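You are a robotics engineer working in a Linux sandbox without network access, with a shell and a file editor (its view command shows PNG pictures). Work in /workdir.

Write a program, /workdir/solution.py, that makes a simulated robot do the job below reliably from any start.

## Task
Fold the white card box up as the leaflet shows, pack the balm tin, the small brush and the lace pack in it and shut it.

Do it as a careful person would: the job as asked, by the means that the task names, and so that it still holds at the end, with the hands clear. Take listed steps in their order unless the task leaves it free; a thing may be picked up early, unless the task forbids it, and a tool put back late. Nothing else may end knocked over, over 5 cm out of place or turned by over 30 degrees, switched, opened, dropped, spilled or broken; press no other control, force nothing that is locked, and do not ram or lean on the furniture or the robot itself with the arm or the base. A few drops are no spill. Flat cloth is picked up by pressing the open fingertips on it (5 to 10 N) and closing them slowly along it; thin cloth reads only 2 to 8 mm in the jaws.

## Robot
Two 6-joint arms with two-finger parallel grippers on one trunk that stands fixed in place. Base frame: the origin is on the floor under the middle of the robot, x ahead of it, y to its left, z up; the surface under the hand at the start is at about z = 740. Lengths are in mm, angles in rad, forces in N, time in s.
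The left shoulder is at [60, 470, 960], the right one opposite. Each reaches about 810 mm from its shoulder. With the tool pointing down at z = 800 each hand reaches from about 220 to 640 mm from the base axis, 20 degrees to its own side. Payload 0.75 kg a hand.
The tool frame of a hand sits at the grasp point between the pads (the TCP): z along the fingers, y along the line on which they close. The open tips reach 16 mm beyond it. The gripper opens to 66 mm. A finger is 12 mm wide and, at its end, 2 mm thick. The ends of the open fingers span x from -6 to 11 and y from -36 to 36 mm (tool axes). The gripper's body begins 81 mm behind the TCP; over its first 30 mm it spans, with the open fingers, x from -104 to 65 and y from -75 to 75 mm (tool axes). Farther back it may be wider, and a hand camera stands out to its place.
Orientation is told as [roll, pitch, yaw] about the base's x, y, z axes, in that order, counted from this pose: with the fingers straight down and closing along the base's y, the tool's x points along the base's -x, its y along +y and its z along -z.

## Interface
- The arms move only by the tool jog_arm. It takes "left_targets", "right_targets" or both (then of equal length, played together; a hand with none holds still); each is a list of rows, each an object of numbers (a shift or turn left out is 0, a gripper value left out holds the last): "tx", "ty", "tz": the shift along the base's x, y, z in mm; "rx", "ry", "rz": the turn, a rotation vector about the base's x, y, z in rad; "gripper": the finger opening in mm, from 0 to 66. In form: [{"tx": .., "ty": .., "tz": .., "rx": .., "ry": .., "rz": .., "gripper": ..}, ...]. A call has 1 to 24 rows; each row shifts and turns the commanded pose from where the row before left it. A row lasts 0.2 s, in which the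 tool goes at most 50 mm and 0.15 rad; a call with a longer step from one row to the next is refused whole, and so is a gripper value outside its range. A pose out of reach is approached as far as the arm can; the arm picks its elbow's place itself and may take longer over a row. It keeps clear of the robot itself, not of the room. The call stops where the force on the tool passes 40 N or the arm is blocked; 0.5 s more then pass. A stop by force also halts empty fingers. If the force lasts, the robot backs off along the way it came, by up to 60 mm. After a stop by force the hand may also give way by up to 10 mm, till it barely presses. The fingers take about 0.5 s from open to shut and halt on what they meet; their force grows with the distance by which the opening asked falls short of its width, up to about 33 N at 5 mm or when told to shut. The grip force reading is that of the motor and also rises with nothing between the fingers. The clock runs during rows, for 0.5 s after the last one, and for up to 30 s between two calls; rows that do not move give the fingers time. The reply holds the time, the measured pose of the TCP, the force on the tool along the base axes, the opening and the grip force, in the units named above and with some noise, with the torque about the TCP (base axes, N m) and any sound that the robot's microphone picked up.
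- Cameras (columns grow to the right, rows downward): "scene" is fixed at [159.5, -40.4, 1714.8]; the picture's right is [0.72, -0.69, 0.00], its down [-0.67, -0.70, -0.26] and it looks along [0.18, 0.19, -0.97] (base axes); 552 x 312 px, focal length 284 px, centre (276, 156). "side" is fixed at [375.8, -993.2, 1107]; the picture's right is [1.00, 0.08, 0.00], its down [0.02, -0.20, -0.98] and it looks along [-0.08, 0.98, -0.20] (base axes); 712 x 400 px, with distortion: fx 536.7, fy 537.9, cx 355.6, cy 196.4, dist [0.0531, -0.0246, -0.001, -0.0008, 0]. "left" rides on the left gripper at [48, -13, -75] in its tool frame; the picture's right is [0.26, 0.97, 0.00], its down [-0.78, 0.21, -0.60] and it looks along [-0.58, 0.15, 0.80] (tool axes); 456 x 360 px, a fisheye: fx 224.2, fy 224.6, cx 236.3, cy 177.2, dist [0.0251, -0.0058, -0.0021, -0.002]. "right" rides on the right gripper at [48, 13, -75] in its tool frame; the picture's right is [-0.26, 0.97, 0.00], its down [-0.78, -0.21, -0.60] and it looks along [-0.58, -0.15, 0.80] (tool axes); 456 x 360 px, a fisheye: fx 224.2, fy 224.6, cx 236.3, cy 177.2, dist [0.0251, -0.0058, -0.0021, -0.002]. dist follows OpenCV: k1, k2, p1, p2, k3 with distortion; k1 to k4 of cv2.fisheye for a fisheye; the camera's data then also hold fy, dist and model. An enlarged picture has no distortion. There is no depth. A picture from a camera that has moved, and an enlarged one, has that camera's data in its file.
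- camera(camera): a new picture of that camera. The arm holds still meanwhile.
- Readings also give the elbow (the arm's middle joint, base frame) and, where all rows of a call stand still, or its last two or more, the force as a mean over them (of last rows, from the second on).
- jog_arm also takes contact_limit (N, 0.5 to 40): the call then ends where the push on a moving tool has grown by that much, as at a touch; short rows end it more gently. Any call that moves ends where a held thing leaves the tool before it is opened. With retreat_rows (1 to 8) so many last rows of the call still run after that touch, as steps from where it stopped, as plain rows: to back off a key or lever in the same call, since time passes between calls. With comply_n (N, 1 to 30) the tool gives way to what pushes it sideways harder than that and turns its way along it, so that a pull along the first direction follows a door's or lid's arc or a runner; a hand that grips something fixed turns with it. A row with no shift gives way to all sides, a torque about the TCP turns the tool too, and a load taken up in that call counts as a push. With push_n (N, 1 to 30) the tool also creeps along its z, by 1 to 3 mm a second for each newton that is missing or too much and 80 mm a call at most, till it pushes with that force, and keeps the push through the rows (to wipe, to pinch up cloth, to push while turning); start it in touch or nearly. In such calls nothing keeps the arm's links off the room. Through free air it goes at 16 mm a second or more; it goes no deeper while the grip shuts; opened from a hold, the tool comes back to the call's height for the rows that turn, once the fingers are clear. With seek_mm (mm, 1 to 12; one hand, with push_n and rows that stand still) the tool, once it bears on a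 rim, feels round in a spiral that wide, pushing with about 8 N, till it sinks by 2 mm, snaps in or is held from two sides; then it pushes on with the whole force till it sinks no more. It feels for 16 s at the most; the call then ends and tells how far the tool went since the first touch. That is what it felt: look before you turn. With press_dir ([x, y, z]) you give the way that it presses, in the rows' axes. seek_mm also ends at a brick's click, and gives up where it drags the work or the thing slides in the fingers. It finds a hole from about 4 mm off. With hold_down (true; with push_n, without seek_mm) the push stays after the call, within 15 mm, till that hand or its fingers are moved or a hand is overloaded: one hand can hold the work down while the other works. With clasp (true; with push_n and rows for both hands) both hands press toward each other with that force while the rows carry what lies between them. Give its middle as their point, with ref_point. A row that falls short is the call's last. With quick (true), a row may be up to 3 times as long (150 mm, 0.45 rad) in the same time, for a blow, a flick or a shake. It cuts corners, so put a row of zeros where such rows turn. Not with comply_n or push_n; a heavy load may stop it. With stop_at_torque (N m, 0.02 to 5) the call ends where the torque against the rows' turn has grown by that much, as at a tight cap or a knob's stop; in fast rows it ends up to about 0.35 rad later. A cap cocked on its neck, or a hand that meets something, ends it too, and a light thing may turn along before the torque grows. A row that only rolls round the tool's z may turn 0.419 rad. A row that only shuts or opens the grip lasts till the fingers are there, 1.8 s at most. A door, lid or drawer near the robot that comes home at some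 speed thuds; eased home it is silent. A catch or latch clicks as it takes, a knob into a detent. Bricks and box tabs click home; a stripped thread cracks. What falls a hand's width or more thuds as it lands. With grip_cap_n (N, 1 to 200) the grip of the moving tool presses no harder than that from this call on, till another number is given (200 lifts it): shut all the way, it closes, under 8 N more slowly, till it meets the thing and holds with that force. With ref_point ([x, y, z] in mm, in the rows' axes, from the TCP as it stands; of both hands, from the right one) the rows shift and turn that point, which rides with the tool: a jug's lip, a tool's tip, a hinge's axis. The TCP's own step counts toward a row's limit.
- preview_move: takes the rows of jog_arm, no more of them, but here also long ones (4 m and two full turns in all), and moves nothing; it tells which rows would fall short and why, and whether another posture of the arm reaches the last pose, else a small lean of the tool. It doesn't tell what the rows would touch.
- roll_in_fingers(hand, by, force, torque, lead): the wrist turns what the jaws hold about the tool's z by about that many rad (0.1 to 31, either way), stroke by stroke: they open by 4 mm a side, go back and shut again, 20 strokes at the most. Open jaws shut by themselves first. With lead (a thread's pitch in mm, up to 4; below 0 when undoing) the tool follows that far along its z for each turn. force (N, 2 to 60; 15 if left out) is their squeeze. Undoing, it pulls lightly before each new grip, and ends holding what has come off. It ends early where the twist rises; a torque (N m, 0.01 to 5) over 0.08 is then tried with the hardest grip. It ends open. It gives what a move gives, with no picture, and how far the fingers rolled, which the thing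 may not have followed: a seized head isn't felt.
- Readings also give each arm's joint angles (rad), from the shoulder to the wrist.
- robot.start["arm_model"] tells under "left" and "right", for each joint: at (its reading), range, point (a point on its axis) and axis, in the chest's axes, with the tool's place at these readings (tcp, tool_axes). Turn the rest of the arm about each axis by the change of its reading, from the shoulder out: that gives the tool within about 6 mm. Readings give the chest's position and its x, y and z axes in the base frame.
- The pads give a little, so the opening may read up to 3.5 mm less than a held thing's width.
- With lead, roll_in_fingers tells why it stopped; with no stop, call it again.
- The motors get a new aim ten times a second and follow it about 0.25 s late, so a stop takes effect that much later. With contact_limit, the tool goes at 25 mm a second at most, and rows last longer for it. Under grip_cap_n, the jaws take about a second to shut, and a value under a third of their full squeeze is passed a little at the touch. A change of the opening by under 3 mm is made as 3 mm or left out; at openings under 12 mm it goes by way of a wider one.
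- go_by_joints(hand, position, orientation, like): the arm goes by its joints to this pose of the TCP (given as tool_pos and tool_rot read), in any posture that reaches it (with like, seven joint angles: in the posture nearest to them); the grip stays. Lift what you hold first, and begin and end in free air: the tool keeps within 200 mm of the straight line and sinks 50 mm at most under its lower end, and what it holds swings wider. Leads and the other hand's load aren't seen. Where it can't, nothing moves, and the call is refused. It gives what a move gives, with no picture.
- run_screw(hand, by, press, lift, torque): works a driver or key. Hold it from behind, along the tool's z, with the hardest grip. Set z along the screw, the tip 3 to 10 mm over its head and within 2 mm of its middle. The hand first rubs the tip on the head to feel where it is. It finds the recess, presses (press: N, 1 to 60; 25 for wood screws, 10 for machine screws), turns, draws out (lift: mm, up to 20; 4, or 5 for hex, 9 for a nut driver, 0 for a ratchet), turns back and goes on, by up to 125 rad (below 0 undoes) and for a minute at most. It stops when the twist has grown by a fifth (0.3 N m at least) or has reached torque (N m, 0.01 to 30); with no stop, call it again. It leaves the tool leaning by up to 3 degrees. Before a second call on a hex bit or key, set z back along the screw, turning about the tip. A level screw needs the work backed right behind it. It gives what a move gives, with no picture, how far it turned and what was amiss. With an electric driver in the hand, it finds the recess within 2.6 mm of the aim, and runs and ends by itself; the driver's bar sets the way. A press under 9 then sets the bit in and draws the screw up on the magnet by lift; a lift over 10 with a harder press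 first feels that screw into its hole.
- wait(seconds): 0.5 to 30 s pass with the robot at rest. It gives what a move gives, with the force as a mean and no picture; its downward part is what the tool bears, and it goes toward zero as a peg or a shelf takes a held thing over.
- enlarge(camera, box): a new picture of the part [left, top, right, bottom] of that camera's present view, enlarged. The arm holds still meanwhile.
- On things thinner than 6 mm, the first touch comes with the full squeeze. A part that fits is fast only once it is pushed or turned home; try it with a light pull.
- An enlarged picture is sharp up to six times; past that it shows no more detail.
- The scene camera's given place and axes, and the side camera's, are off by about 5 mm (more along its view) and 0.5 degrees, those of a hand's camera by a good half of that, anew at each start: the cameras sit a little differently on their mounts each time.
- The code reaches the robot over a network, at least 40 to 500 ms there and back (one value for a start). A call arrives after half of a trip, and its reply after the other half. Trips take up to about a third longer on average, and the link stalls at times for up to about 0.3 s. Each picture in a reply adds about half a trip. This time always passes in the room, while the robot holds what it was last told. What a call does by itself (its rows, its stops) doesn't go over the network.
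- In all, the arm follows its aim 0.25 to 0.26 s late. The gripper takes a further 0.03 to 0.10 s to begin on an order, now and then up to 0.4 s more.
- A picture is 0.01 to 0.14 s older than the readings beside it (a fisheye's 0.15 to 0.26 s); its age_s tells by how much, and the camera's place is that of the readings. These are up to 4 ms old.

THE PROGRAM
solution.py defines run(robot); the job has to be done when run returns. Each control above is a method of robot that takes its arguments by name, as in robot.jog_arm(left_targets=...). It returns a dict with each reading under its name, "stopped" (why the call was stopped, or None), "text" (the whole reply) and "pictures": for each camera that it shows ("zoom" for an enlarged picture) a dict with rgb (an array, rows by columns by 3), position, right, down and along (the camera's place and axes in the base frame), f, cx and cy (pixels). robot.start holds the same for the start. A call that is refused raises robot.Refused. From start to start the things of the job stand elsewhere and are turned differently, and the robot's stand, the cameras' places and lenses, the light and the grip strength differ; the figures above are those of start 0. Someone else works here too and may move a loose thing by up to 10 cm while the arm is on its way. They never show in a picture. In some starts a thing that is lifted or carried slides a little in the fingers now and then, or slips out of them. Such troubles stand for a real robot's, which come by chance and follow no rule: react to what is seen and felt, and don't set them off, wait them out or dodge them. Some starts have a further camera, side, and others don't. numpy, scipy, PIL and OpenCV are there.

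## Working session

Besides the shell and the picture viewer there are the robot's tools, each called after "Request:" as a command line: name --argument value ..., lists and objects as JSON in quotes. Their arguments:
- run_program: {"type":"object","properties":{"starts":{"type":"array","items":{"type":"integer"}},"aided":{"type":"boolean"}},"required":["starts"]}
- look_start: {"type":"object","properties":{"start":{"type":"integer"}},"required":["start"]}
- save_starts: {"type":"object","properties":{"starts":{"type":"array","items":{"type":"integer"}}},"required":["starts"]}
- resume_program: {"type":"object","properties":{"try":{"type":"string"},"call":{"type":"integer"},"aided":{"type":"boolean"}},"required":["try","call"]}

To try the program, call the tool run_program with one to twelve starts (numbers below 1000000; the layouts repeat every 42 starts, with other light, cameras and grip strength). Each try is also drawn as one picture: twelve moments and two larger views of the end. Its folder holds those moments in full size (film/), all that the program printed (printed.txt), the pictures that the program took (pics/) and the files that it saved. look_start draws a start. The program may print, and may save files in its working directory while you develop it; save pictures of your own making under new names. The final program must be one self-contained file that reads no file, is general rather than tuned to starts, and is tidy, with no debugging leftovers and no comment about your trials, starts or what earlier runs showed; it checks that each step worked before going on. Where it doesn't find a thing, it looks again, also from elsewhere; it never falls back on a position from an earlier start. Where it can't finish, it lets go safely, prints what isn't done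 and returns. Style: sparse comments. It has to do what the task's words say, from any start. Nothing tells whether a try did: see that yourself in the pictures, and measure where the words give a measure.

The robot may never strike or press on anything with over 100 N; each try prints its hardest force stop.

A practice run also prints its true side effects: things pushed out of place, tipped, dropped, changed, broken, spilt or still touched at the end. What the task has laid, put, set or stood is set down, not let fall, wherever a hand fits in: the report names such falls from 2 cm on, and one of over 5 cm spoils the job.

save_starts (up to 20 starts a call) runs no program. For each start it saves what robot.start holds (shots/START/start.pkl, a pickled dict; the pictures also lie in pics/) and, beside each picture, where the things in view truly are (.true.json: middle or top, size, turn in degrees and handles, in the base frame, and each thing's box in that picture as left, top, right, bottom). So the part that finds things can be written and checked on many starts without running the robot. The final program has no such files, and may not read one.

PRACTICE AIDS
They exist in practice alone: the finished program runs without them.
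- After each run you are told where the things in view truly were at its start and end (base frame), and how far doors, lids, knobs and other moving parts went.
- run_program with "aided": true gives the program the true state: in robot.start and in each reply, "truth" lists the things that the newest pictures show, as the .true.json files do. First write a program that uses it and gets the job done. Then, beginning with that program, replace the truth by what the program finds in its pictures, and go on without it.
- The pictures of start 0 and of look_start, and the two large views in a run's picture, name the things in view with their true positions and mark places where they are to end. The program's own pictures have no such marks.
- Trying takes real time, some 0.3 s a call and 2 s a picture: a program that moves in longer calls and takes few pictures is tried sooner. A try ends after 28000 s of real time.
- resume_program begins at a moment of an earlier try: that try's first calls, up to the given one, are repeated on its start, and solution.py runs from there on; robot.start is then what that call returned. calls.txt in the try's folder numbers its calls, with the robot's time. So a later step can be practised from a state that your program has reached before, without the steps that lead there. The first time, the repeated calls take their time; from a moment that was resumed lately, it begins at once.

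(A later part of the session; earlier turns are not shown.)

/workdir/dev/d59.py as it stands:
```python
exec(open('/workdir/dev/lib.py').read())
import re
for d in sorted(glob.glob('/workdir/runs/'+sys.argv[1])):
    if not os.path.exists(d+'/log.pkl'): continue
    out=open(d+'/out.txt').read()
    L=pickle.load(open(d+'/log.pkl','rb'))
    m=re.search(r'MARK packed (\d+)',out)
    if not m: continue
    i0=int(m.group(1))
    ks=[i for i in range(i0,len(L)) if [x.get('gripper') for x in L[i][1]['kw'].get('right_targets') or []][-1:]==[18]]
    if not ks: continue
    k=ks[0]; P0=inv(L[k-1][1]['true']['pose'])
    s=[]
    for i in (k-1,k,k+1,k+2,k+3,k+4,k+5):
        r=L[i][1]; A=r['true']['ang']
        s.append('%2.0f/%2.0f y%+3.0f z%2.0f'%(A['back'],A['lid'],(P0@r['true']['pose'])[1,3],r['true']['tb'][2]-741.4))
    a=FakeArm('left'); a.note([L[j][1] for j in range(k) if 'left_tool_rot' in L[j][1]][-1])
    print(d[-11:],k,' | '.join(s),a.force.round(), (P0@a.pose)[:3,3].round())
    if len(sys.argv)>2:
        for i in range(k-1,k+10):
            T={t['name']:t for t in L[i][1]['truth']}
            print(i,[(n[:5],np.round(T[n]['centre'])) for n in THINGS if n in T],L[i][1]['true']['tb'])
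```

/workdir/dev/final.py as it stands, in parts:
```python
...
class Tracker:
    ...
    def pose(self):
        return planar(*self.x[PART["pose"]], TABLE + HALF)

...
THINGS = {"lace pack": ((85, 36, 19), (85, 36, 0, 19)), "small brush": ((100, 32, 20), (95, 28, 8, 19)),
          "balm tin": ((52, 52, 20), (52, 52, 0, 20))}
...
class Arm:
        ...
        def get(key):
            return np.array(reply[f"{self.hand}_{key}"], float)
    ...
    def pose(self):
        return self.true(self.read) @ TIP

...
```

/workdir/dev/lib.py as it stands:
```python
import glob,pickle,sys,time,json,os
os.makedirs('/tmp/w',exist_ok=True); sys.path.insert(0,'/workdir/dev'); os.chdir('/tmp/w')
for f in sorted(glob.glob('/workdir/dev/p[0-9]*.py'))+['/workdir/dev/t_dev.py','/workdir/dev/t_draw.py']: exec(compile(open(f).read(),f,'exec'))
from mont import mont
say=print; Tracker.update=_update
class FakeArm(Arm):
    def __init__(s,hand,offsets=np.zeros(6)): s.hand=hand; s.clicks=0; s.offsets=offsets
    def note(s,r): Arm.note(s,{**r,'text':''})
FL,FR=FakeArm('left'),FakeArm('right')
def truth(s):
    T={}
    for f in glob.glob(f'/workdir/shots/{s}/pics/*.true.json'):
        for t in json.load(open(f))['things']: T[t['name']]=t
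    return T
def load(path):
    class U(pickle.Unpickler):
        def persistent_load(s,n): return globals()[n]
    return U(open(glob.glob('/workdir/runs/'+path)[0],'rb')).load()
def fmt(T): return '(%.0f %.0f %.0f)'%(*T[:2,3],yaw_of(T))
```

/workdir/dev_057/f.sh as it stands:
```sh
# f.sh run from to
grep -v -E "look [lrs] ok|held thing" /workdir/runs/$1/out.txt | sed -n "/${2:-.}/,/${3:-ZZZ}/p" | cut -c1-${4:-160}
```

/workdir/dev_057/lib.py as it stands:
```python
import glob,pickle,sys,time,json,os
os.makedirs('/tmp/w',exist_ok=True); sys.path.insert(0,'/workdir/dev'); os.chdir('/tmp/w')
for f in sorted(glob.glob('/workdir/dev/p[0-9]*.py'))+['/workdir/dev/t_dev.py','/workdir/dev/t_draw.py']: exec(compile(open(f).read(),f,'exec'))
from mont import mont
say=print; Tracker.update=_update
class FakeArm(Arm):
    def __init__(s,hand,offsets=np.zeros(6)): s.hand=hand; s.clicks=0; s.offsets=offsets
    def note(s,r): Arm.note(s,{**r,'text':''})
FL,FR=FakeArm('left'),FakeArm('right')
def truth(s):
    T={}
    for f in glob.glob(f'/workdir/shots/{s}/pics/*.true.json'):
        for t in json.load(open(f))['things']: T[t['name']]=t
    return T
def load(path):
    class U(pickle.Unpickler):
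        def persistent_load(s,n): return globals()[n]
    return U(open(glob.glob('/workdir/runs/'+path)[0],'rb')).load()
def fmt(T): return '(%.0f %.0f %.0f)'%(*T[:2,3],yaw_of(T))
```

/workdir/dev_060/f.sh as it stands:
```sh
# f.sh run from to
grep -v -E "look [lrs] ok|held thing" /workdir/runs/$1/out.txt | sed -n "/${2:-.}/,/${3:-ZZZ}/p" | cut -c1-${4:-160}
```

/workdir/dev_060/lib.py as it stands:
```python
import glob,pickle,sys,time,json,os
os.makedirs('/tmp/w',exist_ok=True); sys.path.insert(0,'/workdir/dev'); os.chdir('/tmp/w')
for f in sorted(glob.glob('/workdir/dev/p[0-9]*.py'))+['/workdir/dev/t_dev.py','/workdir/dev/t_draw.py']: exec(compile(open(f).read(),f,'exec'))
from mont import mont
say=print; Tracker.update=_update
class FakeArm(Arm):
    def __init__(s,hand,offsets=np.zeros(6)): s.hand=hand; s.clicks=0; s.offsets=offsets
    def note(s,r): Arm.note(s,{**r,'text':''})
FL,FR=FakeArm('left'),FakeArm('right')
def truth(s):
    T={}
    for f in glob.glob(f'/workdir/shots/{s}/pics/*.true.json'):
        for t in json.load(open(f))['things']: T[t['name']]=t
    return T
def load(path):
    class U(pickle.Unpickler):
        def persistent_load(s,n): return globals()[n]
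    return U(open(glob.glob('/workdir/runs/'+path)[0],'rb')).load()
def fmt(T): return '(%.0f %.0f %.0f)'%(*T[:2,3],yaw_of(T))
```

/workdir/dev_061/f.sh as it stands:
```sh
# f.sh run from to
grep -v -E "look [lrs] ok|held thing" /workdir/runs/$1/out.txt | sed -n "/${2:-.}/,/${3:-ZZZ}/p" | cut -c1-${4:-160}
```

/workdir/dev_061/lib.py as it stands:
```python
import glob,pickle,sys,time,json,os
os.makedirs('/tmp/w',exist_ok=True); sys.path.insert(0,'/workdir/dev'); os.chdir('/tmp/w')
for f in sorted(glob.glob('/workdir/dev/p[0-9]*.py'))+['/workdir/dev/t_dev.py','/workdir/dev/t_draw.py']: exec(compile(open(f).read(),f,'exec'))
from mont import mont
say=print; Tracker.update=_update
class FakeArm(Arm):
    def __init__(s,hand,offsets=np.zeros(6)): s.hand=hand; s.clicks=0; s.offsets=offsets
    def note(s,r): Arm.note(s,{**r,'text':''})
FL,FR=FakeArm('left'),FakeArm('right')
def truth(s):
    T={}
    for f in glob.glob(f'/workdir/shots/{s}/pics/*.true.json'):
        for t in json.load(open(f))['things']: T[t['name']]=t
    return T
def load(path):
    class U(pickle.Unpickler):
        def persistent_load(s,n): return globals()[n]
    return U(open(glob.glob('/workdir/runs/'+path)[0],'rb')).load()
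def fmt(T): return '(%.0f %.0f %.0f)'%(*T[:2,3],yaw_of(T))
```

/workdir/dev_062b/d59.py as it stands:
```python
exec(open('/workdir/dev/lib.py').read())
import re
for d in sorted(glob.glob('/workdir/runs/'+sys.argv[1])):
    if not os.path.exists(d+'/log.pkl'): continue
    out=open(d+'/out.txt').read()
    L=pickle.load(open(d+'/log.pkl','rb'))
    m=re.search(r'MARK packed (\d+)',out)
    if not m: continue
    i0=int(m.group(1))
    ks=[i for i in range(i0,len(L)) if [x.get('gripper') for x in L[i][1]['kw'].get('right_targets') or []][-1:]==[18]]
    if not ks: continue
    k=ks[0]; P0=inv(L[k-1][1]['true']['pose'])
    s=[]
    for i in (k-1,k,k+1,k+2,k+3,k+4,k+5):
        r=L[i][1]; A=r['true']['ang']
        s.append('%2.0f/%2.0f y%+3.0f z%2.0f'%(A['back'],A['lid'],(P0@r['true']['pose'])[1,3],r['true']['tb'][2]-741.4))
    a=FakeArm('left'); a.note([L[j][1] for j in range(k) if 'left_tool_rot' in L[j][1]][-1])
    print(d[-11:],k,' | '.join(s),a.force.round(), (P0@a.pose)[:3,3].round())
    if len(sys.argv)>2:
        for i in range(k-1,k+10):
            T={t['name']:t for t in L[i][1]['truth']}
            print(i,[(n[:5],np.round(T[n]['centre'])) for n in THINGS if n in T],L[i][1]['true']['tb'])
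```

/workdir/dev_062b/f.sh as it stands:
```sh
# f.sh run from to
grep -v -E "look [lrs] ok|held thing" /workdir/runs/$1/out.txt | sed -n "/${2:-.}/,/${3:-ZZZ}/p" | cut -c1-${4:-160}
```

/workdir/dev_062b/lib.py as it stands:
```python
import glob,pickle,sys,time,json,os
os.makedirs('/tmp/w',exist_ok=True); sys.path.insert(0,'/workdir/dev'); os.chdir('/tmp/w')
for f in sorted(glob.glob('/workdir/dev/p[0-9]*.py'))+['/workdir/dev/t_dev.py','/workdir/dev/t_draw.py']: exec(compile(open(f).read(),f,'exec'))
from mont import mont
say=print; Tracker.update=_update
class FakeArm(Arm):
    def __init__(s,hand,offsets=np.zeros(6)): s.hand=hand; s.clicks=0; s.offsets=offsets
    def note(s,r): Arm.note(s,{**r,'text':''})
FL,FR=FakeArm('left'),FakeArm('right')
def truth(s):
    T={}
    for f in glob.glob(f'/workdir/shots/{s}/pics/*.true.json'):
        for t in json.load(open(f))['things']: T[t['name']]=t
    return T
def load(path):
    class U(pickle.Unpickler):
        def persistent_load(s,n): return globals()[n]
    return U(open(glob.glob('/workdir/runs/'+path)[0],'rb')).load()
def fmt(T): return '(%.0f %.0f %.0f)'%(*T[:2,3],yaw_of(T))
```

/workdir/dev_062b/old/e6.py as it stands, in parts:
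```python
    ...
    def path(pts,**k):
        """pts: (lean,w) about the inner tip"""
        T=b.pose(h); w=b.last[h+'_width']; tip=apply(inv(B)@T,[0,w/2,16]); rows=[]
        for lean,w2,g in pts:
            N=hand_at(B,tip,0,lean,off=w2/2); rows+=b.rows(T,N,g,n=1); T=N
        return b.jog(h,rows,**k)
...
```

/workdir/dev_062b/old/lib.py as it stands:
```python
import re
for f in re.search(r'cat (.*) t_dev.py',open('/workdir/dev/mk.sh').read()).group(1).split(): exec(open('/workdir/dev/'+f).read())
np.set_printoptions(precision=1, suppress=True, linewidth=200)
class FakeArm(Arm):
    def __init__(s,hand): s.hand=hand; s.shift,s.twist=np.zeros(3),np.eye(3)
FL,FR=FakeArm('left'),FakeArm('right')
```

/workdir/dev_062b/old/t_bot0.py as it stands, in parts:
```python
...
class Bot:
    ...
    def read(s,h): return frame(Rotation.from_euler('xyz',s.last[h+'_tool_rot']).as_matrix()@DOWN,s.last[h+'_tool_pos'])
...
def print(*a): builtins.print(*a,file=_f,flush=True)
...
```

View /workdir/runs/065_start77/film.png

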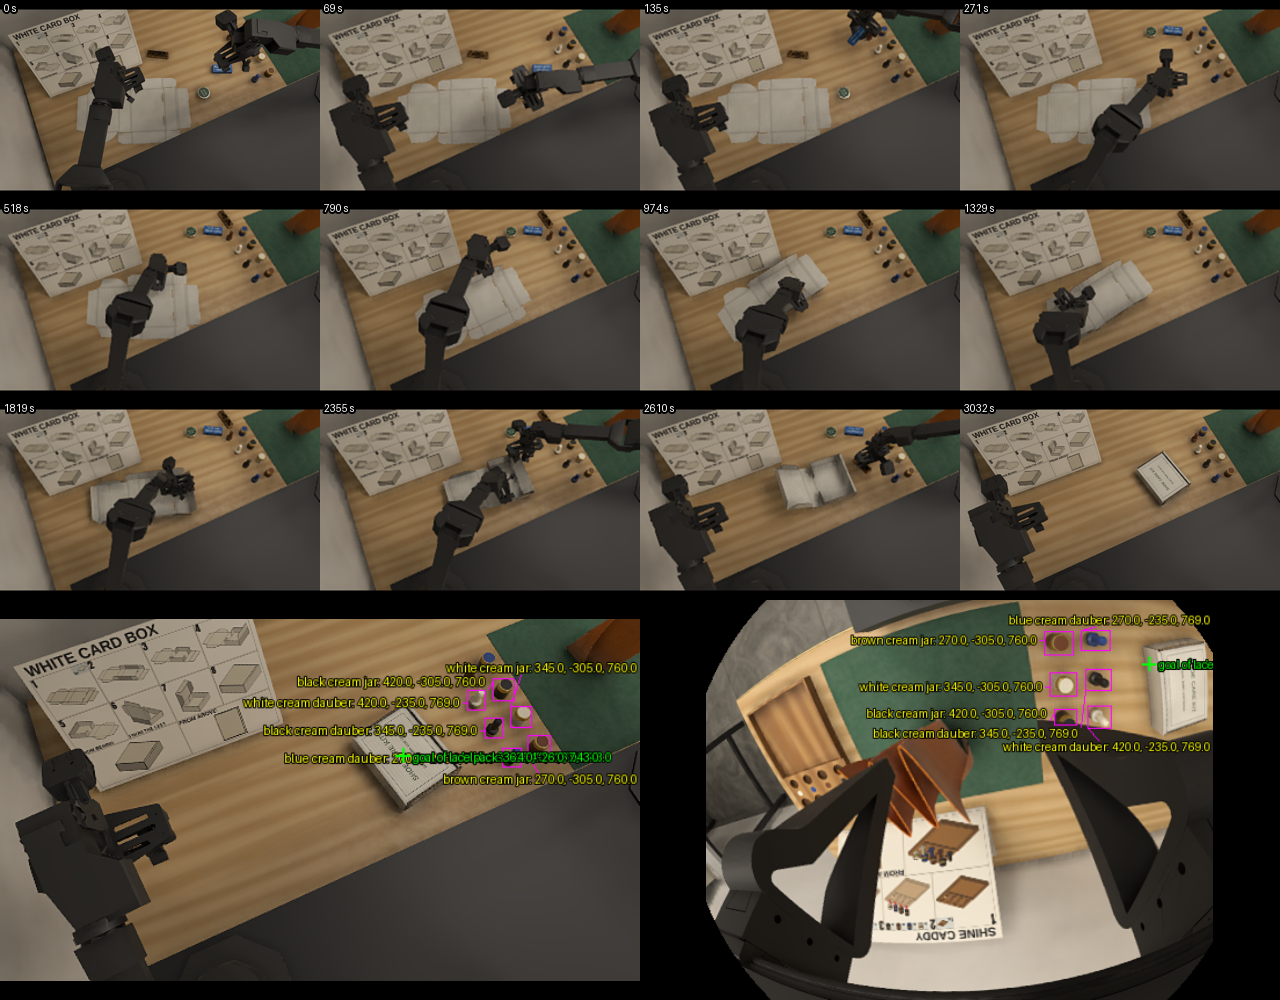

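```bash
cd /workdir/dev; cat > d64.py <<'E'
exec(open('/workdir/dev/lib.py').read())
L=pickle.load(open(glob.glob('/workdir/runs/'+sys.argv[1])[0]+'/log.pkl','rb')); names=sys.argv[4:]
for i in range(int(sys.argv[2]),int(sys.argv[3])+1):
    n,r=L[i]; k=r['kw']
    h='left' if 'left_targets' in k or k.get('camera')=='left' else 'right' if 'right_targets' in k or k.get('camera')=='right' else None
    T={t['name']:t for t in r.get('truth') or []}
    th=[(np.round(T[x]['centre']).astype(int).tolist(),round(T[x]['yaw']),round(T[x]['tilt'])) for x in names if x in T]
    if h is None or h+'_tool_pos' not in r: print(i,n,k.get('camera',''),*th); continue
    rows=k.get(h+'_targets'); a=FakeArm(h); a.note(r)
    d=np.sum([[x.get(c,0) for c in ('tx','ty','tz')] for x in rows or [{}]],0)
    print(i,h[0],len(rows or []),d.round(0),'->',a.pose[:3,3].round(0),'z',a.pose[:3,2].round(2)*10,'y',a.pose[:3,1].round(1),'w%.1f g%.0f'%(a.width,a.squeeze),a.force.round(0),(r['stopped'] or '')[26:50],*th)
E
python3 d64.py 065_start77 1683 1712 "small brush" "brown cream dauber" | cut -c1-220; python3 d64.py 065_start47 1712 1726 "small brush" "lace pack" "balm tin" "blue cream dauber" | cut -c1-250;  sh f.sh 065_start47 "MARK stood" ZZZ 130 | head -12
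```

```text
1683 enlarge scene ([592, -269, 750], -176, 0)
1684 r 24 [ 211.  143. -130.] -> [ 484. -319.  970.] z [ 1.4 -0.  -9.9] y [-0.8 -0.6 -0.1] w65.5 g0 [-6. -3. -1.]  ([592, -269, 750], -176, 0) ([495, -235, 769], -90, 0)
1685 r 9 [ 86.  52. -50.] -> [ 574. -265.  919.] z [ 2.1 -0.2 -9.8] y [-0.1 -1.   0. ] w65.5 g0 [-9. -4. -1.]  ([592, -269, 750], -176, 0) ([495, -235, 769], -90, 0)
1686 r 3 [   4.    1. -102.] -> [ 579. -264.  821.] z [ 2.5 -0.1 -9.7] y [-0.1 -1.  -0. ] w65.5 g0 [-0.  0.  2.]  ([592, -269, 750], -176, 0) ([495, -235, 769], -90, 0)
1687 wait  ([592, -269, 750], -176, 0) ([495, -235, 769], -90, 0)
1688 camera right ([592, -269, 750], -176, 0) ([495, -235, 769], -90, 0)
1689 r 2 [ 10.  -4. -46.] -> [ 584. -268.  771.] z [ 2.4 -0.3 -9.7] y [-0.1 -1.   0. ] w55.6 g0 [-8. -3.  2.]  ([592, -269, 750], -176, 0) ([495, -235, 769], -90, 0)
1690 r 1 [ 5. -1.  2.] -> [ 590. -268.  774.] z [ 2.6 -0.2 -9.7] y [-0.1 -1.   0. ] w55.6 g0 [-8. -4.  2.]  ([592, -269, 750], -176, 0) ([495, -235, 769], -90, 0)
1691 r 1 [ -1.  -1. -20.] -> [ 591. -268.  755.] z [ 2.5 -0.1 -9.7] y [-0.1 -1.  -0. ] w55.6 g0 [-3. -1.  3.]  ([592, -269, 750], -176, 0) ([495, -235, 769], -90, 0)
1692 r 1 [-1. -0. -1.] -> [ 591. -268.  753.] z [ 2.5 -0.2 -9.7] y [-0.1 -1.  -0. ] w55.6 g0 [-2. -1.  3.]  ([592, -269, 750], -176, 0) ([495, -235, 769], -90, 0)
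1693 r 1 [-1. -1. -1.] -> [ 592. -268.  753.] z [ 2.6 -0.1 -9.7] y [-0.1 -1.  -0. ] w55.6 g0 [-0. -0.  3.]  ([592, -269, 750], -176, 0) ([495, -235, 769], -90, 0)
1694 r 1 [-1. -0. -1.] -> [ 591. -269.  752.] z [ 2.6 -0.1 -9.7] y [-0.1 -1.  -0. ] w55.6 g0 [ 2. -0.  2.]  ([592, -269, 750], -176, 0) ([495, -235, 769], -90, 0)
1695 r 1 [-1. -0. -1.] -> [ 589. -269.  749.] z [ 2.5 -0.1 -9.7] y [-0.1 -1.  -0. ] w55.6 g0 [2. 1. 2.]  ([592, -269, 750], -176, 0) ([495, -235, 769], -90, 0)
1696 r 1 [ 0.  0. -2.] -> [ 589. -269.  749.] z [ 2.5 -0.2 -9.7] y [-0.1 -1.  -0. ] w55.6 g0 [-1. -1.  2.]  ([592, -269, 750], -176, 0) ([495, -235, 769], -90, 0)
1697 r 1 [ 0.  0. -1.] -> [ 590. -269.  749.] z [ 2.6 -0.1 -9.7] y [-0.1 -1.  -0. ] w55.6 g0 [-2.  0.  4.]  ([592, -269, 750], -176, 0) ([495, -235, 769], -90, 0)
1698 r 1 [ 0.  0. -1.] -> [ 589. -270.  746.] z [ 2.5 -0.1 -9.7] y [-0.1 -1.  -0. ] w55.6 g0 [-3. -2.  3.]  ([592, -269, 750], -176, 0) ([495, -235, 769], -90, 0)
1699 r 1 [ 0.  0. -1.] -> [ 589. -270.  745.] z [ 2.5 -0.1 -9.7] y [-0.1 -1.  -0. ] w55.6 g0 [-3. -1.  2.]  ([592, -269, 750], -176, 0) ([495, -235, 769], -90, 0)
1700 r 1 [ 0.  0. -1.] -> [ 589. -270.  745.] z [ 2.6 -0.1 -9.7] y [-0.1 -1.  -0. ] w55.4 g0 [-4. -1.  4.]  ([592, -269, 750], -176, 0) ([495, -235, 769], -90, 0)
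1701 r 1 [ 0.  0. -1.] -> [ 589. -270.  745.] z [ 2.6 -0.1 -9.7] y [-0.1 -1.  -0. ] w55.4 g0 [-10.  -5.   7.]  ([592, -269, 750], -176, 0) ([495, -235, 769], -90, 0)
1702 r 1 [0 0 0] -> [ 590. -269.  743.] z [ 2.6 -0.1 -9.7] y [-0.1 -1.  -0. ] w31.7 g23 [-6. -3.  3.]  ([593, -264, 750], -176, 0) ([495, -235, 769], -90, 0)
1703 r 2 [-1.  2. 73.] -> [ 585. -270.  796.] z [ 2.3 -0.2 -9.7] y [-0.1 -1.   0. ] w31.7 g23 [ 2. -0. -5.]  ([588, -267, 803], -176, 2) ([495, -235, 769], -90, 0)
1704 r 1 [ 4.  3. 20.] -> [ 590. -267.  816.] z [ 2.6 -0.1 -9.7] y [-0.1 -1.  -0. ] w31.7 g22 [ 1.  1. -6.]  ([593, -264, 822], -176, 0) ([495, -235, 769], -90, 0)
1705 r 13 [-243.  270.   -3.] -> [ 504. -168.  823.] z [ 2.3 -0.2 -9.7] y [-0.1 -1.  -0. ] w0.0 g17 [-4. -2.  0.] nd): the held thing left ([566, -227, 767], 169, 20) ([478, -252, 769], -152, 0)
1706 r 7 [-157.  171.  -10.] -> [348.  -1. 814.] z [ 1.9 -0.6 -9.8] y [-0.2 -1.   0. ] w0.0 g17 [-5. -9.  2.]  ([566, -227, 767], 169, 20)
1707 r 1 [-2.  2. -2.] -> [347.   2. 813.] z [ 1.8 -0.6 -9.8] y [-0.2 -1.   0. ] w0.0 g16 [ -5. -10.   0.]  ([566, -227, 767], 169, 20)
1708 r 2 [-0.  0. 40.] -> [345.   0. 835.] z [ 1.6 -0.9 -9.8] y [-0.2 -1.   0.1] w66.0 g0 [ 2.  2. -4.]  ([566, -227, 767], 169, 20)
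1709 r 24 [ -47. -302.  219.] -> [ 297. -294. 1073.] z [  0.2  -0.4 -10. ] y [-0.8  0.6 -0. ] w66.0 g0 [5. 4. 2.]  ([566, -227, 767], 169, 20) ([478, -252, 769], -152, 0)
1710 r 10 [ -16. -156.   47.] -> [ 278. -448. 1120.] z [ -0.    0.5 -10. ] y [0. 1. 0.] w66.0 g0 [ 1.  0. -3.]  ([566, -227, 767], 169, 20)
1711 r 1 [ -5.  -8. -20.] -> [ 273. -455. 1105.] z [  0.4   0.9 -10. ] y [0.  1.  0.1] w66.0 g0 [ 4. -0.  4.]  ([566, -227, 767], 169, 20)
1712 enlarge scene ([566, -227, 767], 169, 20)
1712 l 1 [-3. -1. -0.] -> [360.  30. 822.] z [-3.5 -7.  -6.3] y [ 0.3  0.6 -0.8] w54.6 g0 [-5.  7.  4.]  ([273, -53, 753], 151, 0) ([296, -7, 753], 151, 0) ([360, -50, 753], -65, 0) ([320, -185, 769], -90, 0)
1713 r 1 [0 0 0] -> [ 282. -104.  762.] z [-2.1  0.6 -9.8] y [ 0.5  0.9 -0.1] w18.5 g1 [1. 0. 3.]  ([271, -57, 753], 151, 0) ([294, -10, 753], 151, 0) ([358, -53, 753], -65, 0) ([320, -185, 769], -90, 0)
1714 r 1 [5. 6. 2.] -> [ 282. -102.  760.] z [-2.2  0.5 -9.7] y [ 0.5  0.9 -0.1] w22.0 g2 [ -6. -10.   3.]  ([271, -57, 753], 151, 0) ([294, -11, 752], 151, 0) ([358, -54, 753], -65, 0) ([320, -185, 769], -90, 0)
1715 r 3 [ 1.  5. 13.] -> [282. -94. 760.] z [-1.2  2.6 -9.6] y [0.5 0.9 0.2] w29.7 g2 [ 3.  4. -7.]  ([273, -51, 753], 153, 0) ([295, -6, 752], 151, 0) ([360, -49, 753], -65, 0) ([320, -185, 769], -90, 0)
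1716 r 3 [-3.  1. 17.] -> [281. -86. 779.] z [-0.1  5.3 -8.5] y [0.4 0.8 0.5] w34.3 g2 [ 4.  4. -7.]  ([276, -47, 753], 153, 0) ([297, -2, 753], 152, 0) ([363, -44, 753], -64, 0) ([320, -185, 769], -90, 0)
1717 r 3 [-5. -4.  3.] -> [280. -86. 794.] z [ 0.9  7.4 -6.7] y [0.4 0.6 0.7] w33.9 g2 [-0. -1. -1.]  ([276, -48, 753], 154, 0) ([297, -2, 753], 152, 0) ([363, -44, 753], -64, 0) ([320, -185, 769], -90, 0)
1718 r 1 [-3. -2. -8.] -> [281. -86. 791.] z [ 0.9  7.4 -6.7] y [0.4 0.6 0.7] w33.9 g1 [-0. -2.  3.]  ([276, -48, 753], 154, 0) ([297, -2, 753], 152, 0) ([363, -44, 753], -64, 0) ([320, -185, 769], -90, 0)
1719 r 1 [-3. -1. -6.] -> [276. -89. 785.] z [ 0.8  7.3 -6.8] y [0.4 0.6 0.7] w33.6 g0 [-3. -2.  3.]  ([274, -51, 753], 154, 0) ([295, -6, 752], 152, 0) ([361, -47, 753], -64, 0) ([320, -185, 769], -90, 0)
1720 r 1 [-1. -1. -3.] -> [276. -89. 783.] z [ 0.8  7.3 -6.8] y [0.4 0.6 0.7] w24.8 g1 [ 0. -1.  5.]  ([274, -50, 753], 154, 0) ([296, -4, 753], 152, 0) ([362, -46, 753], -64, 0) ([320, -185, 769], -90, 0)
1721 r 1 [ -9. -17.  18.] -> [ 265. -104.  793.] z [ 0.7  7.2 -6.9] y [0.4 0.6 0.7] w24.8 g0 [ 3.  4. -6.]  ([265, -65, 753], 152, 0) ([288, -19, 752], 151, 0) ([353, -62, 753], -65, 0) ([320, -185, 769], -90, 0)
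1722 r 2 [-14. -32.  17.] -> [ 251. -137.  811.] z [ 0.8  7.3 -6.8] y [0.4 0.6 0.7] w24.8 g0 [ 4.  4. -6.]  ([250, -92, 753], 152, 0) ([274, -45, 752], 150, 0) ([339, -88, 753], -65, 0) ([317, -191, 769], -88, 0)
1723 r 2 [ 0. -0. 59.] -> [ 250. -139.  868.] z [ 0.8  7.2 -6.9] y [0.4 0.6 0.7] w24.8 g0 [ 0. -0. -4.]  ([250, -92, 753], 152, 0) ([274, -45, 752], 150, 0) ([339, -88, 753], -65, 0)
1724 r 1 [0 0 0] -> [ 251. -139.  870.] z [ 0.9  7.2 -6.9] y [0.4 0.6 0.7] w0.0 g26 [ 3.  1. -3.]  ([250, -92, 753], 152, 0) ([274, -45, 752], 150, 0) ([339, -88, 753], -65, 0)
1725 l 6 [25. 46. 47.] -> [374.  65. 859.] z [-3.7 -6.9 -6.3] y [ 0.3  0.6 -0.8] w54.9 g0 [ 7. -6. -4.]  ([250, -92, 753], 152, 0) ([274, -45, 752], 151, 0) ([339, -88, 753], -65, 0) ([317, -191, 769], -88, 0)
1726 r 2 [ 2. -2. 57.] -> [ 252. -141.  922.] z [ 0.8  7.1 -7. ] y [0.4 0.6 0.7] w0.0 g26 [-0.  2. -5.]  ([250, -92, 753], 152, 0) ([274, -45, 752], 151, 0) ([339, -88, 753], -65, 0)
MARK stood 1536
#1557 #1579 bring r True dz -4
#1539 #1581 carry small brush True (array([-30., -25.,  12.]), -178, 0) |  | 357 31 741 0 0
#1588 #1601 shift (320 -30 -27) | back=28 | 316 -36 741 -28 0
#1621 #1643 bring r True dz -1
#1601 #1645 carry lace pack True (array([-30.,  19.,  10.]), 179, 0) |  | 315 -36 741 -28 0
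#1664 #1685 bring r True dz -0
#1651 #1687 carry balm tin True (array([46., 11., 12.]), -36, 0) |  | 314 -38 741 -28 0
MARK packed 1694
#1712 #1720 roll_off_wall  True | top=74 inner=104 back=91 lid=25 bearL=90 | 314 -37 742 -27 0
#1694 #1724 raise_lid  False | back=72 lid=13 bearL=88 | 291 -79 741 -29 0
#1731 look s BAD 118/237 err -0 54 1 back 88/55?1 lid 92/11?3 flap 87/65?2 fearR 81/90?1 fearL 80/90?1
```

```bash
cd /workdir/dev; for r in 43 44 45 47 48 53 58 62 64 78 81; do echo "=== $r $(grep -c FORCED /workdir/runs/065_start$r/out.txt) $(grep closer /workdir/runs/065_start$r/out.txt)"; if grep -q FORCED /workdir/runs/065_start$r/out.txt; then sh f.sh 065_start$r "MARK packed" ZZZ 125 | grep -v "^END"; else grep -E "False|spot|thud|seen_by" /workdir/runs/065_start$r/out.txt | cut -c1-110; fi; grep MARK /workdir/runs/065_start$r/out.txt | grep -E "cal|bent|ears|front|stood|packed|shut" | awk '{printf "%s:%s ",$2,$3}'; echo; done; python3 d59.py '065_*' | cut -c1-150
```

```text
=== 43 0 #40 closer balm tin (292 56 -8) (292 55 -8)
#1646 spot small s 40 q0.82 (542 -92 58) err 4 11
cal:54 bent:1248 ears:1474 front:1583 stood:1645 packed:1844 shut:1918 
=== 44 1 #40 closer balm tin (522 -30 -8) (523 -32 -8)
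MARK packed 1795
#1814 #1824 roll_off_wall  True | top=78 inner=101 back=90 lid=25 bearL=90 | 354 19 742 0 0
#1795 #1828 raise_lid  False | back=70 lid=14 bearL=88 | 354 -31 741 0 0
#1830 #1835 angle_seen  -32.97960731638394 | back=55 lid=12 bearL=86 | 354 -31 741 0 0
#1836 spot lace  s 50 q0.49 (320 -4 2) err -2 1
#1839 #1852 shift (305 105 0) | back=45 lid=10 | 309 104 741 1 0
#1859 spot balm  l 50 q0.28 (409 -8 -8) err 45 -135
#1862 spot balm  s 40 q0.28 (409 -8 -8) err 45 -135
#1877 #1894 bring l True dz -0
#1852 #1896 carry balm tin True (array([45., 23., 12.]), 62, 0) |  | 312 101 741 1 0
#1835 #1902 repack   |  | 312 101 741 1 0
#1919 #1929 roll_off_wall  True | top=76 inner=103 back=90 lid=25 bearR=91 bearL=90 | 315 103 741 2 0
#1902 #1937 raise_lid  True | lid=53 | 315 102 741 2 0
#1937 #1955 tuck_flap  True | back=87 lid=84 flap=92 | 314 102 741 2 0
#1955 #1962 seat   | lid=93 flap=87 | 314 101 741 2 0
#1973 look l BAD 70/287 err -5 1 -1 lid 48/94?6 flap 60/86?10 fearR 81/90?1 fearL 83/90?1
#1964 #1973 angle_seen  90.10781167977663 |  | 314 101 741 2 0
MARK shut 1976
cal:54 bent:1215 ears:1473 front:1583 stood:1645 packed:1795 shut:1976 
=== 45 1 #40 closer lace pack (468 80 66) (469 79 68)
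MARK packed 1832
#1850 #1859 roll_off_wall  True | top=77 inner=102 back=90 lid=26 | 304 17 742 1 0
#1832 #1863 raise_lid  False | back=68 lid=15 flap=62 | 307 -32 741 3 0
#1870 look s BAD 66/286 err -7 51 -3 back 88/53?1 lid 92/13?3 flap 87/62?2 fearL 80/90?1
#1870 look s BAD 121/279 err -7 51 -3 lid 50/13?12 fearL 80/90?1
#1865 #1870 angle_seen  -33.34173128046949 | back=53 lid=13 | 307 -32 741 3 0
#1871 spot lace  s 50 q0.38 (272 40 0) err -4 49
#1870 #1871 repack   |  | 307 -32 741 3 0
#1871 #1884 shift (305 15 0) | back=45 | 305 13 741 0 0
#1903 #1913 roll_off_wall  True | top=75 inner=104 back=90 lid=25 | 307 14 742 1 0
#1884 #1921 raise_lid  True | lid=52 | 307 12 741 1 0
#1921 #1940 tuck_flap  True | lid=82 flap=96 | 307 11 741 1 0
#1940 #1947 seat   | lid=90 flap=90 | 307 11 741 1 0
#1958 look l BAD 46/201 err -1 1 -0 lid 48/91?6 flap 60/89?10 fearL 80/90?1
#1949 #1958 angle_seen  91.3101530524483 | sideL=89 | 307 11 741 1 0
MARK shut 1961
cal:54 bent:1238 ears:1464 front:1576 stood:1636 packed:1832 shut:1961 
=== 47 1 #40 closer lace pack (554 -72 96) (553 -71 100)
MARK packed 1694
#1712 #1720 roll_off_wall  True | top=74 inner=104 back=91 lid=25 bearL=90 | 314 -37 742 -27 0
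#1694 #1724 raise_lid  False | back=72 lid=13 bearL=88 | 291 -79 741 -29 0
#1731 look s BAD 118/237 err -0 54 1 back 88/55?1 lid 92/11?3 flap 87/65?2 fearR 81/90?1 fearL 80/90?1
#1731 look s BAD 117/236 err -0 54 1 back 88/55?1 lid 92/11?3 flap 87/65?2 fearR 81/90?1 fearL 80/90?1
#1726 #1731 angle_seen  -32.855998230862774 | back=55 lid=11 | 291 -79 741 -29 0
#1732 spot lace  s 50 q0.44 (273 -40 150) err -1 5
#1735 #1749 shift (305 30 0) | back=45 lid=10 sideR=90 | 301 29 741 0 0
#1755 spot balm  r 50 q0.27 (340 -87 -8) err -8 -130
#1758 spot balm  s 40 q0.28 (340 -87 -8) err -8 -130
#1774 #1796 bring l True dz 0
#1749 #1798 carry balm tin True (array([46., 20., 12.]), 151, 0) | back=41 bearR=86 bearL=87 | 303 31 741 2 0
#1731 #1805 repack   |  | 303 31 741 2 0
#1822 #1832 roll_off_wall  True | top=73 inner=106 back=90 lid=22 bearR=90 bearL=90 | 303 30 741 2 0
#1805 #1840 raise_lid  True | lid=50 | 302 29 741 1 0
#1840 #1859 tuck_flap  True | back=87 lid=87 flap=91 | 305 29 741 1 0
#1859 #1866 seat   | lid=93 flap=87 | 305 29 741 1 0
#1877 look l BAD 71/260 err -1 5 0 lid 48/93?6 flap 60/86?10 fearR 81/90?1 fearL 82/90?1
#1868 #1877 angle_seen  90.46625813370093 |  | 305 28 741 1 0
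MARK shut 1880
cal:54 bent:1009 ears:1259 front:1472 stood:1536 packed:1694 shut:1880 
=== 48 0 #40 closer lace pack (608 -96 110) (607 -95 108)
cal:54 bent:1699 ears:1993 front:2111 stood:2176 packed:2400 shut:2475 
=== 53 0 #40 closer lace pack (596 -132 -4) (595 -131 0)
#96 spot small s 40 q0.79 (540 -208 -2) err -10 7
cal:54 bent:1122 ears:1360 front:1485 stood:1532 packed:1667 shut:1742 
=== 58 1 #40 closer small brush (308 -50 56) (310 -50 54)
MARK packed 1869
#1887 #1897 roll_off_wall  True | top=78 inner=100 back=90 lid=27 bearL=90 | 374 9 742 0 0
#1869 #1901 raise_lid  False | back=66 lid=15 flap=61 bearL=88 | 375 -47 741 2 0
#1908 look s BAD 83/198 err -8 52 -3 back 88/51?1 lid 92/13?3 flap 87/61?2 fearR 80/90?1 fearL 79/90?1
#1903 #1908 angle_seen  -31.884841426392228 | back=51 lid=13 | 375 -47 741 2 0
#1909 spot lace  s 50 q0.31 (338 31 0) err -7 53
#1908 #1909 repack   |  | 375 -47 741 2 0
#1913 look r BAD 34/45 err -7 -2 -1 fearR 80/90?1 fearL 79/90?1
#1909 #1922 shift (365 -30 0) | back=45 | 371 -25 741 0 0
#1940 #1950 roll_off_wall  True | top=76 inner=103 back=90 lid=26 bearL=90 | 374 -25 741 1 0
#1922 #1958 raise_lid  True | lid=54 | 374 -25 741 1 0
#1958 #1978 tuck_flap  True | back=87 lid=88 flap=91 | 373 -27 741 1 0
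#1978 #1985 seat   | lid=93 flap=87 | 373 -28 741 1 0
#1987 #1996 angle_seen  89.81187800754827 |  | 373 -28 741 1 0
MARK shut 1999
cal:54 bent:1281 ears:1572 front:1677 stood:1725 packed:1869 shut:1999 
=== 62 1 #40 closer small brush (324 -76 24) (322 -77 24)
MARK packed 1907
#1923 #1933 roll_off_wall  True | top=77 inner=102 back=90 lid=25 bearL=90 | 345 23 742 1 0
#1907 #1937 raise_lid  False | back=66 lid=13 bearL=88 | 346 -32 741 0 0
#1944 look s BAD 105/237 err 9 59 -0 back 88/52?1 lid 92/11?3 flap 87/64?2 fearR 81/90?1 fearL 81/90?1
#1939 #1944 angle_seen  -33.07651697898817 | back=52 lid=11 | 346 -32 741 1 0
#1945 spot lace  s 50 q0.30 (326 51 0) err 10 57
#1944 #1945 repack   |  | 346 -32 741 1 0
#1945 #1958 shift (350 30 0) | back=45 | 342 26 741 -1 0
#1978 #1988 roll_off_wall  True | top=75 inner=104 back=90 lid=22 bearL=90 | 345 23 741 -1 0
#1958 #1996 raise_lid  True | lid=48 | 343 21 741 -1 0
#1996 #2015 tuck_flap  True | back=88 lid=83 flap=93 | 347 22 741 -2 0
#2015 #2022 seat   | lid=92 flap=88 bearR=91 | 347 22 741 -2 0
#2024 #2033 angle_seen  90.33992965188116 | sideR=89 | 347 20 741 -2 0
MARK shut 2036
cal:54 bent:1372 ears:1606 front:1712 stood:1775 packed:1907 shut:2036 
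=== 64 0 #40 closer lace pack (490 -16 140) (493 -17 140)
cal:54 bent:1337 ears:1589 front:1719 stood:1763 packed:1953 shut:2031 
=== 78 1 #40 closer balm tin (314 46 -8) (313 43 -8)
MARK packed 1711
#1729 #1739 roll_off_wall  True | top=78 inner=101 back=90 lid=23 bearR=90 bearL=90 | 382 -12 741 -1 0
#1711 #1743 raise_lid  False | back=67 lid=12 bearR=88 bearL=88 | 381 -65 741 0 0
#1745 #1750 angle_seen  -33.55470203388458 | back=53 lid=10 | 381 -65 741 0 0
#1751 spot lace  s 50 q0.30 (349 20 0) err -2 56
#1750 #1751 repack   |  | 381 -65 741 0 0
#1751 #1764 shift (380 -15 -9) | back=45 sideL=90 | 381 -22 741 -10 0
#1785 #1794 roll_off_wall  True | top=75 inner=104 back=90 lid=21 bearR=90 bearL=90 | 383 -26 741 -10 0
#1764 #1803 raise_lid  True | lid=50 | 383 -26 741 -10 0
#1803 #1823 tuck_flap  True | back=88 lid=94 flap=85 | 388 -27 741 -11 0
#1823 #1830 seat   |  | 388 -27 741 -11 0
#1841 look l BAD 80/287 err -3 2 0 lid 48/94?6 flap 60/85?10 fearR 81/90?1 fearL 102/90?4
#1832 #1841 angle_seen  91.03249027590681 |  | 386 -13 741 -11 0
MARK shut 1844
cal:54 bent:1166 ears:1423 front:1525 stood:1572 packed:1711 shut:1844 
=== 81 1 #40 closer lace pack (342 -68 4) (343 -68 4)
MARK packed 1939
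#1958 #1968 roll_off_wall  True | top=90 inner=90 back=90 lid=27 bearR=90 | 348 20 741 3 0
#1939 #1972 raise_lid  False | back=81 lid=20 | 349 -4 741 2 0
#1979 look s BAD 103/237 err 1 26 1 top 79/89?1 inner 100/90?1 back 88/59?1 lid 92/13?3 flap 87/62?2 fearR 81/90?1 fearL 108/
#1974 #1979 angle_seen  -29.33630991115541 | back=59 lid=13 bearR=88 | 349 -5 741 2 0
#1983 #1998 shift (320 135 9) | back=44 | 316 126 741 7 0
#2003 spot balm  l 50 q0.27 (396 20 -8) err 37 -129
#2006 spot balm  s 40 q0.28 (396 20 -8) err 37 -129
#2024 #2039 bring l True dz 0
#1998 #2041 carry balm tin True (array([50., 18., 12.]), -175, 0) |  | 316 125 741 7 0
#1979 #2047 repack   |  | 316 125 741 7 0
#2047 #2061 shift (320 75 0) |  | 316 70 741 0 0
#2081 #2091 roll_off_wall  True | top=87 inner=92 back=90 lid=27 bearR=90 | 317 72 741 0 0
#2061 #2099 raise_lid  True | lid=51 | 316 69 741 0 0
#2099 #2117 tuck_flap  True | back=87 lid=85 flap=92 | 317 70 741 0 0
#2117 #2124 seat   | lid=93 flap=86 | 317 70 741 0 0
#2126 #2135 angle_seen  90.30892539680255 |  | 317 70 741 -1 0
MARK shut 2138
cal:54 bent:1335 ears:1592 front:1719 stood:1781 packed:1939 shut:2138 
065_start43 1861 90/27 y +0 z-0 | 90/26 y -1 z-0 | 90/26 y -1 z-0 | 90/26 y -2 z-0 | 90/25 y -3 z-0 | 90/25 y -3 z-0 | 90/25 y -3 z-0 [-4.  4.  2.] [ 
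065_start44 1815 91/19 y +0 z 1 | 91/15 y -5 z 1 | 91/16 y -5 z 1 | 91/21 y +0 z-0 | 91/27 y +5 z 1 | 91/26 y +5 z 1 | 91/26 y +5 z 1 [-4.  6.  2.] [ 
065_start45 1851 90/22 y +0 z-0 | 90/17 y -4 z-0 | 90/23 y -2 z 2 | 90/26 y +3 z 1 | 90/32 y +2 z 6 | 90/28 y +6 z 1 | 90/27 y +4 z 1 [-3.  6.  4.] [ 
065_start47 1713 91/17 y +0 z 1 | 91/15 y -5 z 1 | 91/15 y -7 z-0 | 91/20 y -2 z-0 | 91/25 y +2 z 1 | 91/25 y +2 z 1 | 91/25 y +2 z 1 [-5.  7.  4.] [ 
065_start48 2420 84/36 y +0 z-0 | 84/36 y +0 z-0 | 84/36 y +0 z-0 | 84/36 y +0 z-0 | 87/32 y +0 z-0 | 88/32 y +2 z-0 | 88/32 y +2 z-0 [-2.  2.  3.] [-
065_start53 1685 90/20 y -0 z-0 | 90/16 y -5 z-0 | 90/16 y -5 z-0 | 90/20 y -2 z-0 | 90/22 y +1 z-0 | 90/23 y +2 z 1 | 90/23 y +2 z-0 [-4.  6.  4.] [-
065_start58 1888 90/24 y +0 z 1 | 90/20 y -5 z-0 | 90/22 y -5 z-0 | 90/24 y -2 z 1 | 90/28 y +2 z 1 | 90/28 y +2 z 1 | 90/28 y +2 z 1 [-0.  4.  3.] [ 
065_start62 1924 90/23 y +0 z-0 | 90/18 y -5 z-0 | 90/18 y -6 z-0 | 90/21 y -3 z-0 | 90/28 y +0 z 4 | 90/26 y +2 z 1 | 90/25 y +0 z 1 [-5.  7.  3.] [ 
065_start64 1971 91/23 y -0 z 1 | 90/20 y -5 z-0 | 90/19 y -7 z-0 | 91/24 y -3 z 1 | 91/28 y +2 z 1 | 91/28 y +2 z 1 | 90/28 y +2 z 1 [-6.  8.  4.] [-
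065_start77 1960 90/24 y +0 z-0 | 90/21 y -5 z-0 | 89/20 y -7 z-0 | 90/24 y -1 z 1 | 90/26 y +1 z 1 | 90/27 y +2 z 1 | 90/27 y +2 z 1 [-4.  8.  3.] [-
065_start78 1730 90/22 y +0 z-0 | 90/19 y -5 z-0 | 90/18 y -6 z-0 | 90/21 y -4 z-0 | 90/24 y +0 z 1 | 90/24 y -1 z 1 | 90/24 y -1 z-0 [-6.  7.  4.] [1
065_start81 1959 90/24 y +0 z-0 | 90/24 y +0 z-0 | 90/24 y +0 z-0 | 90/24 y -0 z-0 | 90/25 y +2 z 1 | 90/27 y +4 z-0 | 90/26 y +3 z-0 [-5.  5.  4.] [ 
```

```bash
cd /workdir/dev; cat > d65.py <<'E'
exec(open('/workdir/dev/lib.py').read())
import re
rows=[]
for d in sorted(glob.glob('/workdir/runs/06[125]_*'))[int(sys.argv[1])::2]:
    if not os.path.exists(d+'/log.pkl'): continue
    out=open(d+'/out.txt').read(); L=pickle.load(open(d+'/log.pkl','rb')); T={}; S=[]
    for n,r in L:
        for t in r.get('truth') or []: T[t['name']]=t
        S.append(dict(T))
    D=np.array([t['centre'][:2] for n,t in S[60].items() if 'cream' in n]); txt=[]
    for m in re.finditer(r'#(\d+) #(\d+) bring (.) (\w+).*\n(?:.*\n)*?#\d+ #\d+ carry (\w+ \w+)',out):
        i0,i1,name=int(m.group(1)),int(m.group(2)),m.group(5); h={'l':'left','r':'right'}[m.group(3)]
        P=np.array([L[i][1][h+'_tool_pos'] for i in range(i0,i1+1) if h+'_tool_pos' in L[i][1]])
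        line=np.linspace(P[0,:2],P[-1,:2],40); dist=np.linalg.norm(line[:,None]-D,axis=2).min(1); hl=THINGS[name][0][0]/2
        near=(dist<hl+45).mean()*np.linalg.norm(P[0,:2]-P[-1,:2])
        txt.append('%s%s d%.0f h%.0f n%.0f'%(name[0],'' if m.group(4)=='True' else '!',dist.min(),P[:,2].max()-P[0,2],near) if near else name[0]+('' if m.group(4)=='True' else '!'))
    print(d[-11:],' | '.join(txt))
E
(python3 d65.py 0 > /tmp/a0 2>&1 & python3 d65.py 1 > /tmp/a1 2>&1; wait); sort /tmp/a0 /tmp/a1
```

```text
061_start15 
061_start18 
061_start19 
061_start23 
061_start24 
061_start25 
061_start26 
061_start27 
061_start29 
061_start30 
061_start31 
061_start32 
062_start42 s d78 h38 n27 | b d59 h34 n51 | l | l | s d84 h83 n20 | l | b d49 h71 n85
062_start52 s d78 h36 n99 | b! | b! | b d33 h94 n117 | s d82 h82 n21 | l | b d61 h64 n71
062_start54 s d73 h30 n127 | l | b d58 h40 n66 | s d77 h84 n26 | l | b d45 h70 n89
062_start56 l d75 h38 n75 | s | s d21 h102 n225 | b d10 h90 n178 | s d41 h104 n173 | l d76 h93 n67 | b d45 h89 n111
062_start59 b d68 h34 n42 | s | s | l | l | b d46 h76 n114
062_start66 l d71 h49 n49 | b d59 h38 n69 | s | s | l d75 h80 n23 | b d45 h70 n97
062_start68 l d70 h57 n23 | b d61 h42 n59 | s | s | l d73 h84 n21 | b d52 h69 n79
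062_start75 l d9 h90 n211 | s d75 h40 n48 | b | s d79 h98 n50 | l d79 h68 n108 | b
062_start76 b d60 h31 n12 | s d76 h66 n86 | l | s d79 h100 n65 | l | b d68 h76 n6
062_start78 s d76 h84 n30 | b
062_start79 s d84 h36 n29 | b d58 h37 n80 | l | s d84 h63 n51 | s d91 h78 n7 | l d87 h83 n10 | b! d71 h64 n1 | b
062_start80 b | l d62 h46 n114 | s d38 h87 n175 | s d50 h93 n165 | l d60 h84 n128 | b
065_start43 s d73 h29 n31 | b d55 h42 n84 | l | s d79 h103 n29 | l | l | b d38 h64 n110
065_start44 l d86 h30 n6 | s d41 h81 n171 | b | s d54 h83 n161 | l | b | b
065_start45 s d6 h82 n261 | l | l d11 h102 n263 | b | s d5 h99 n267 | l d4 h110 n218 | b | b
065_start47 s d16 h115 n201 | b d36 h72 n141 | s d12 h96 n215 | l | b d23 h74 n144 | b
065_start48 b d42 h68 n144 | s | s | s | l d53 h63 n221 | l d83 h74 n10 | b d57 h68 n83
065_start53 s d73 h37 n35 | b d66 h34 n47 | s d72 h80 n35 | l | b d52 h71 n85
065_start58 s d79 h43 n54 | l! | l | l d71 h38 n127 | b | s d90 h102 n20 | l d71 h68 n130 | b
065_start62 s d12 h83 n274 | b | l | l d16 h85 n285 | s d35 h92 n181 | l d4 h91 n235 | b
065_start64 l | b d61 h35 n41 | s | s | l | b d65 h67 n55
065_start77 l d61 h48 n109 | b | s | s d32 h89 n186 | s! d44 h80 n164 | s d41 h82 n189 | s | l d72 h95 n66 | b
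065_start78 s d83 h43 n52 | l | l d71 h37 n123 | b d11 h103 n165 | s d86 h94 n30 | l d69 h67 n136 | b d21 h94 n133
065_start81 l d52 h37 n106 | s d83 h35 n14 | b | s d80 h78 n22 | l d57 h69 n91 | b | b
```

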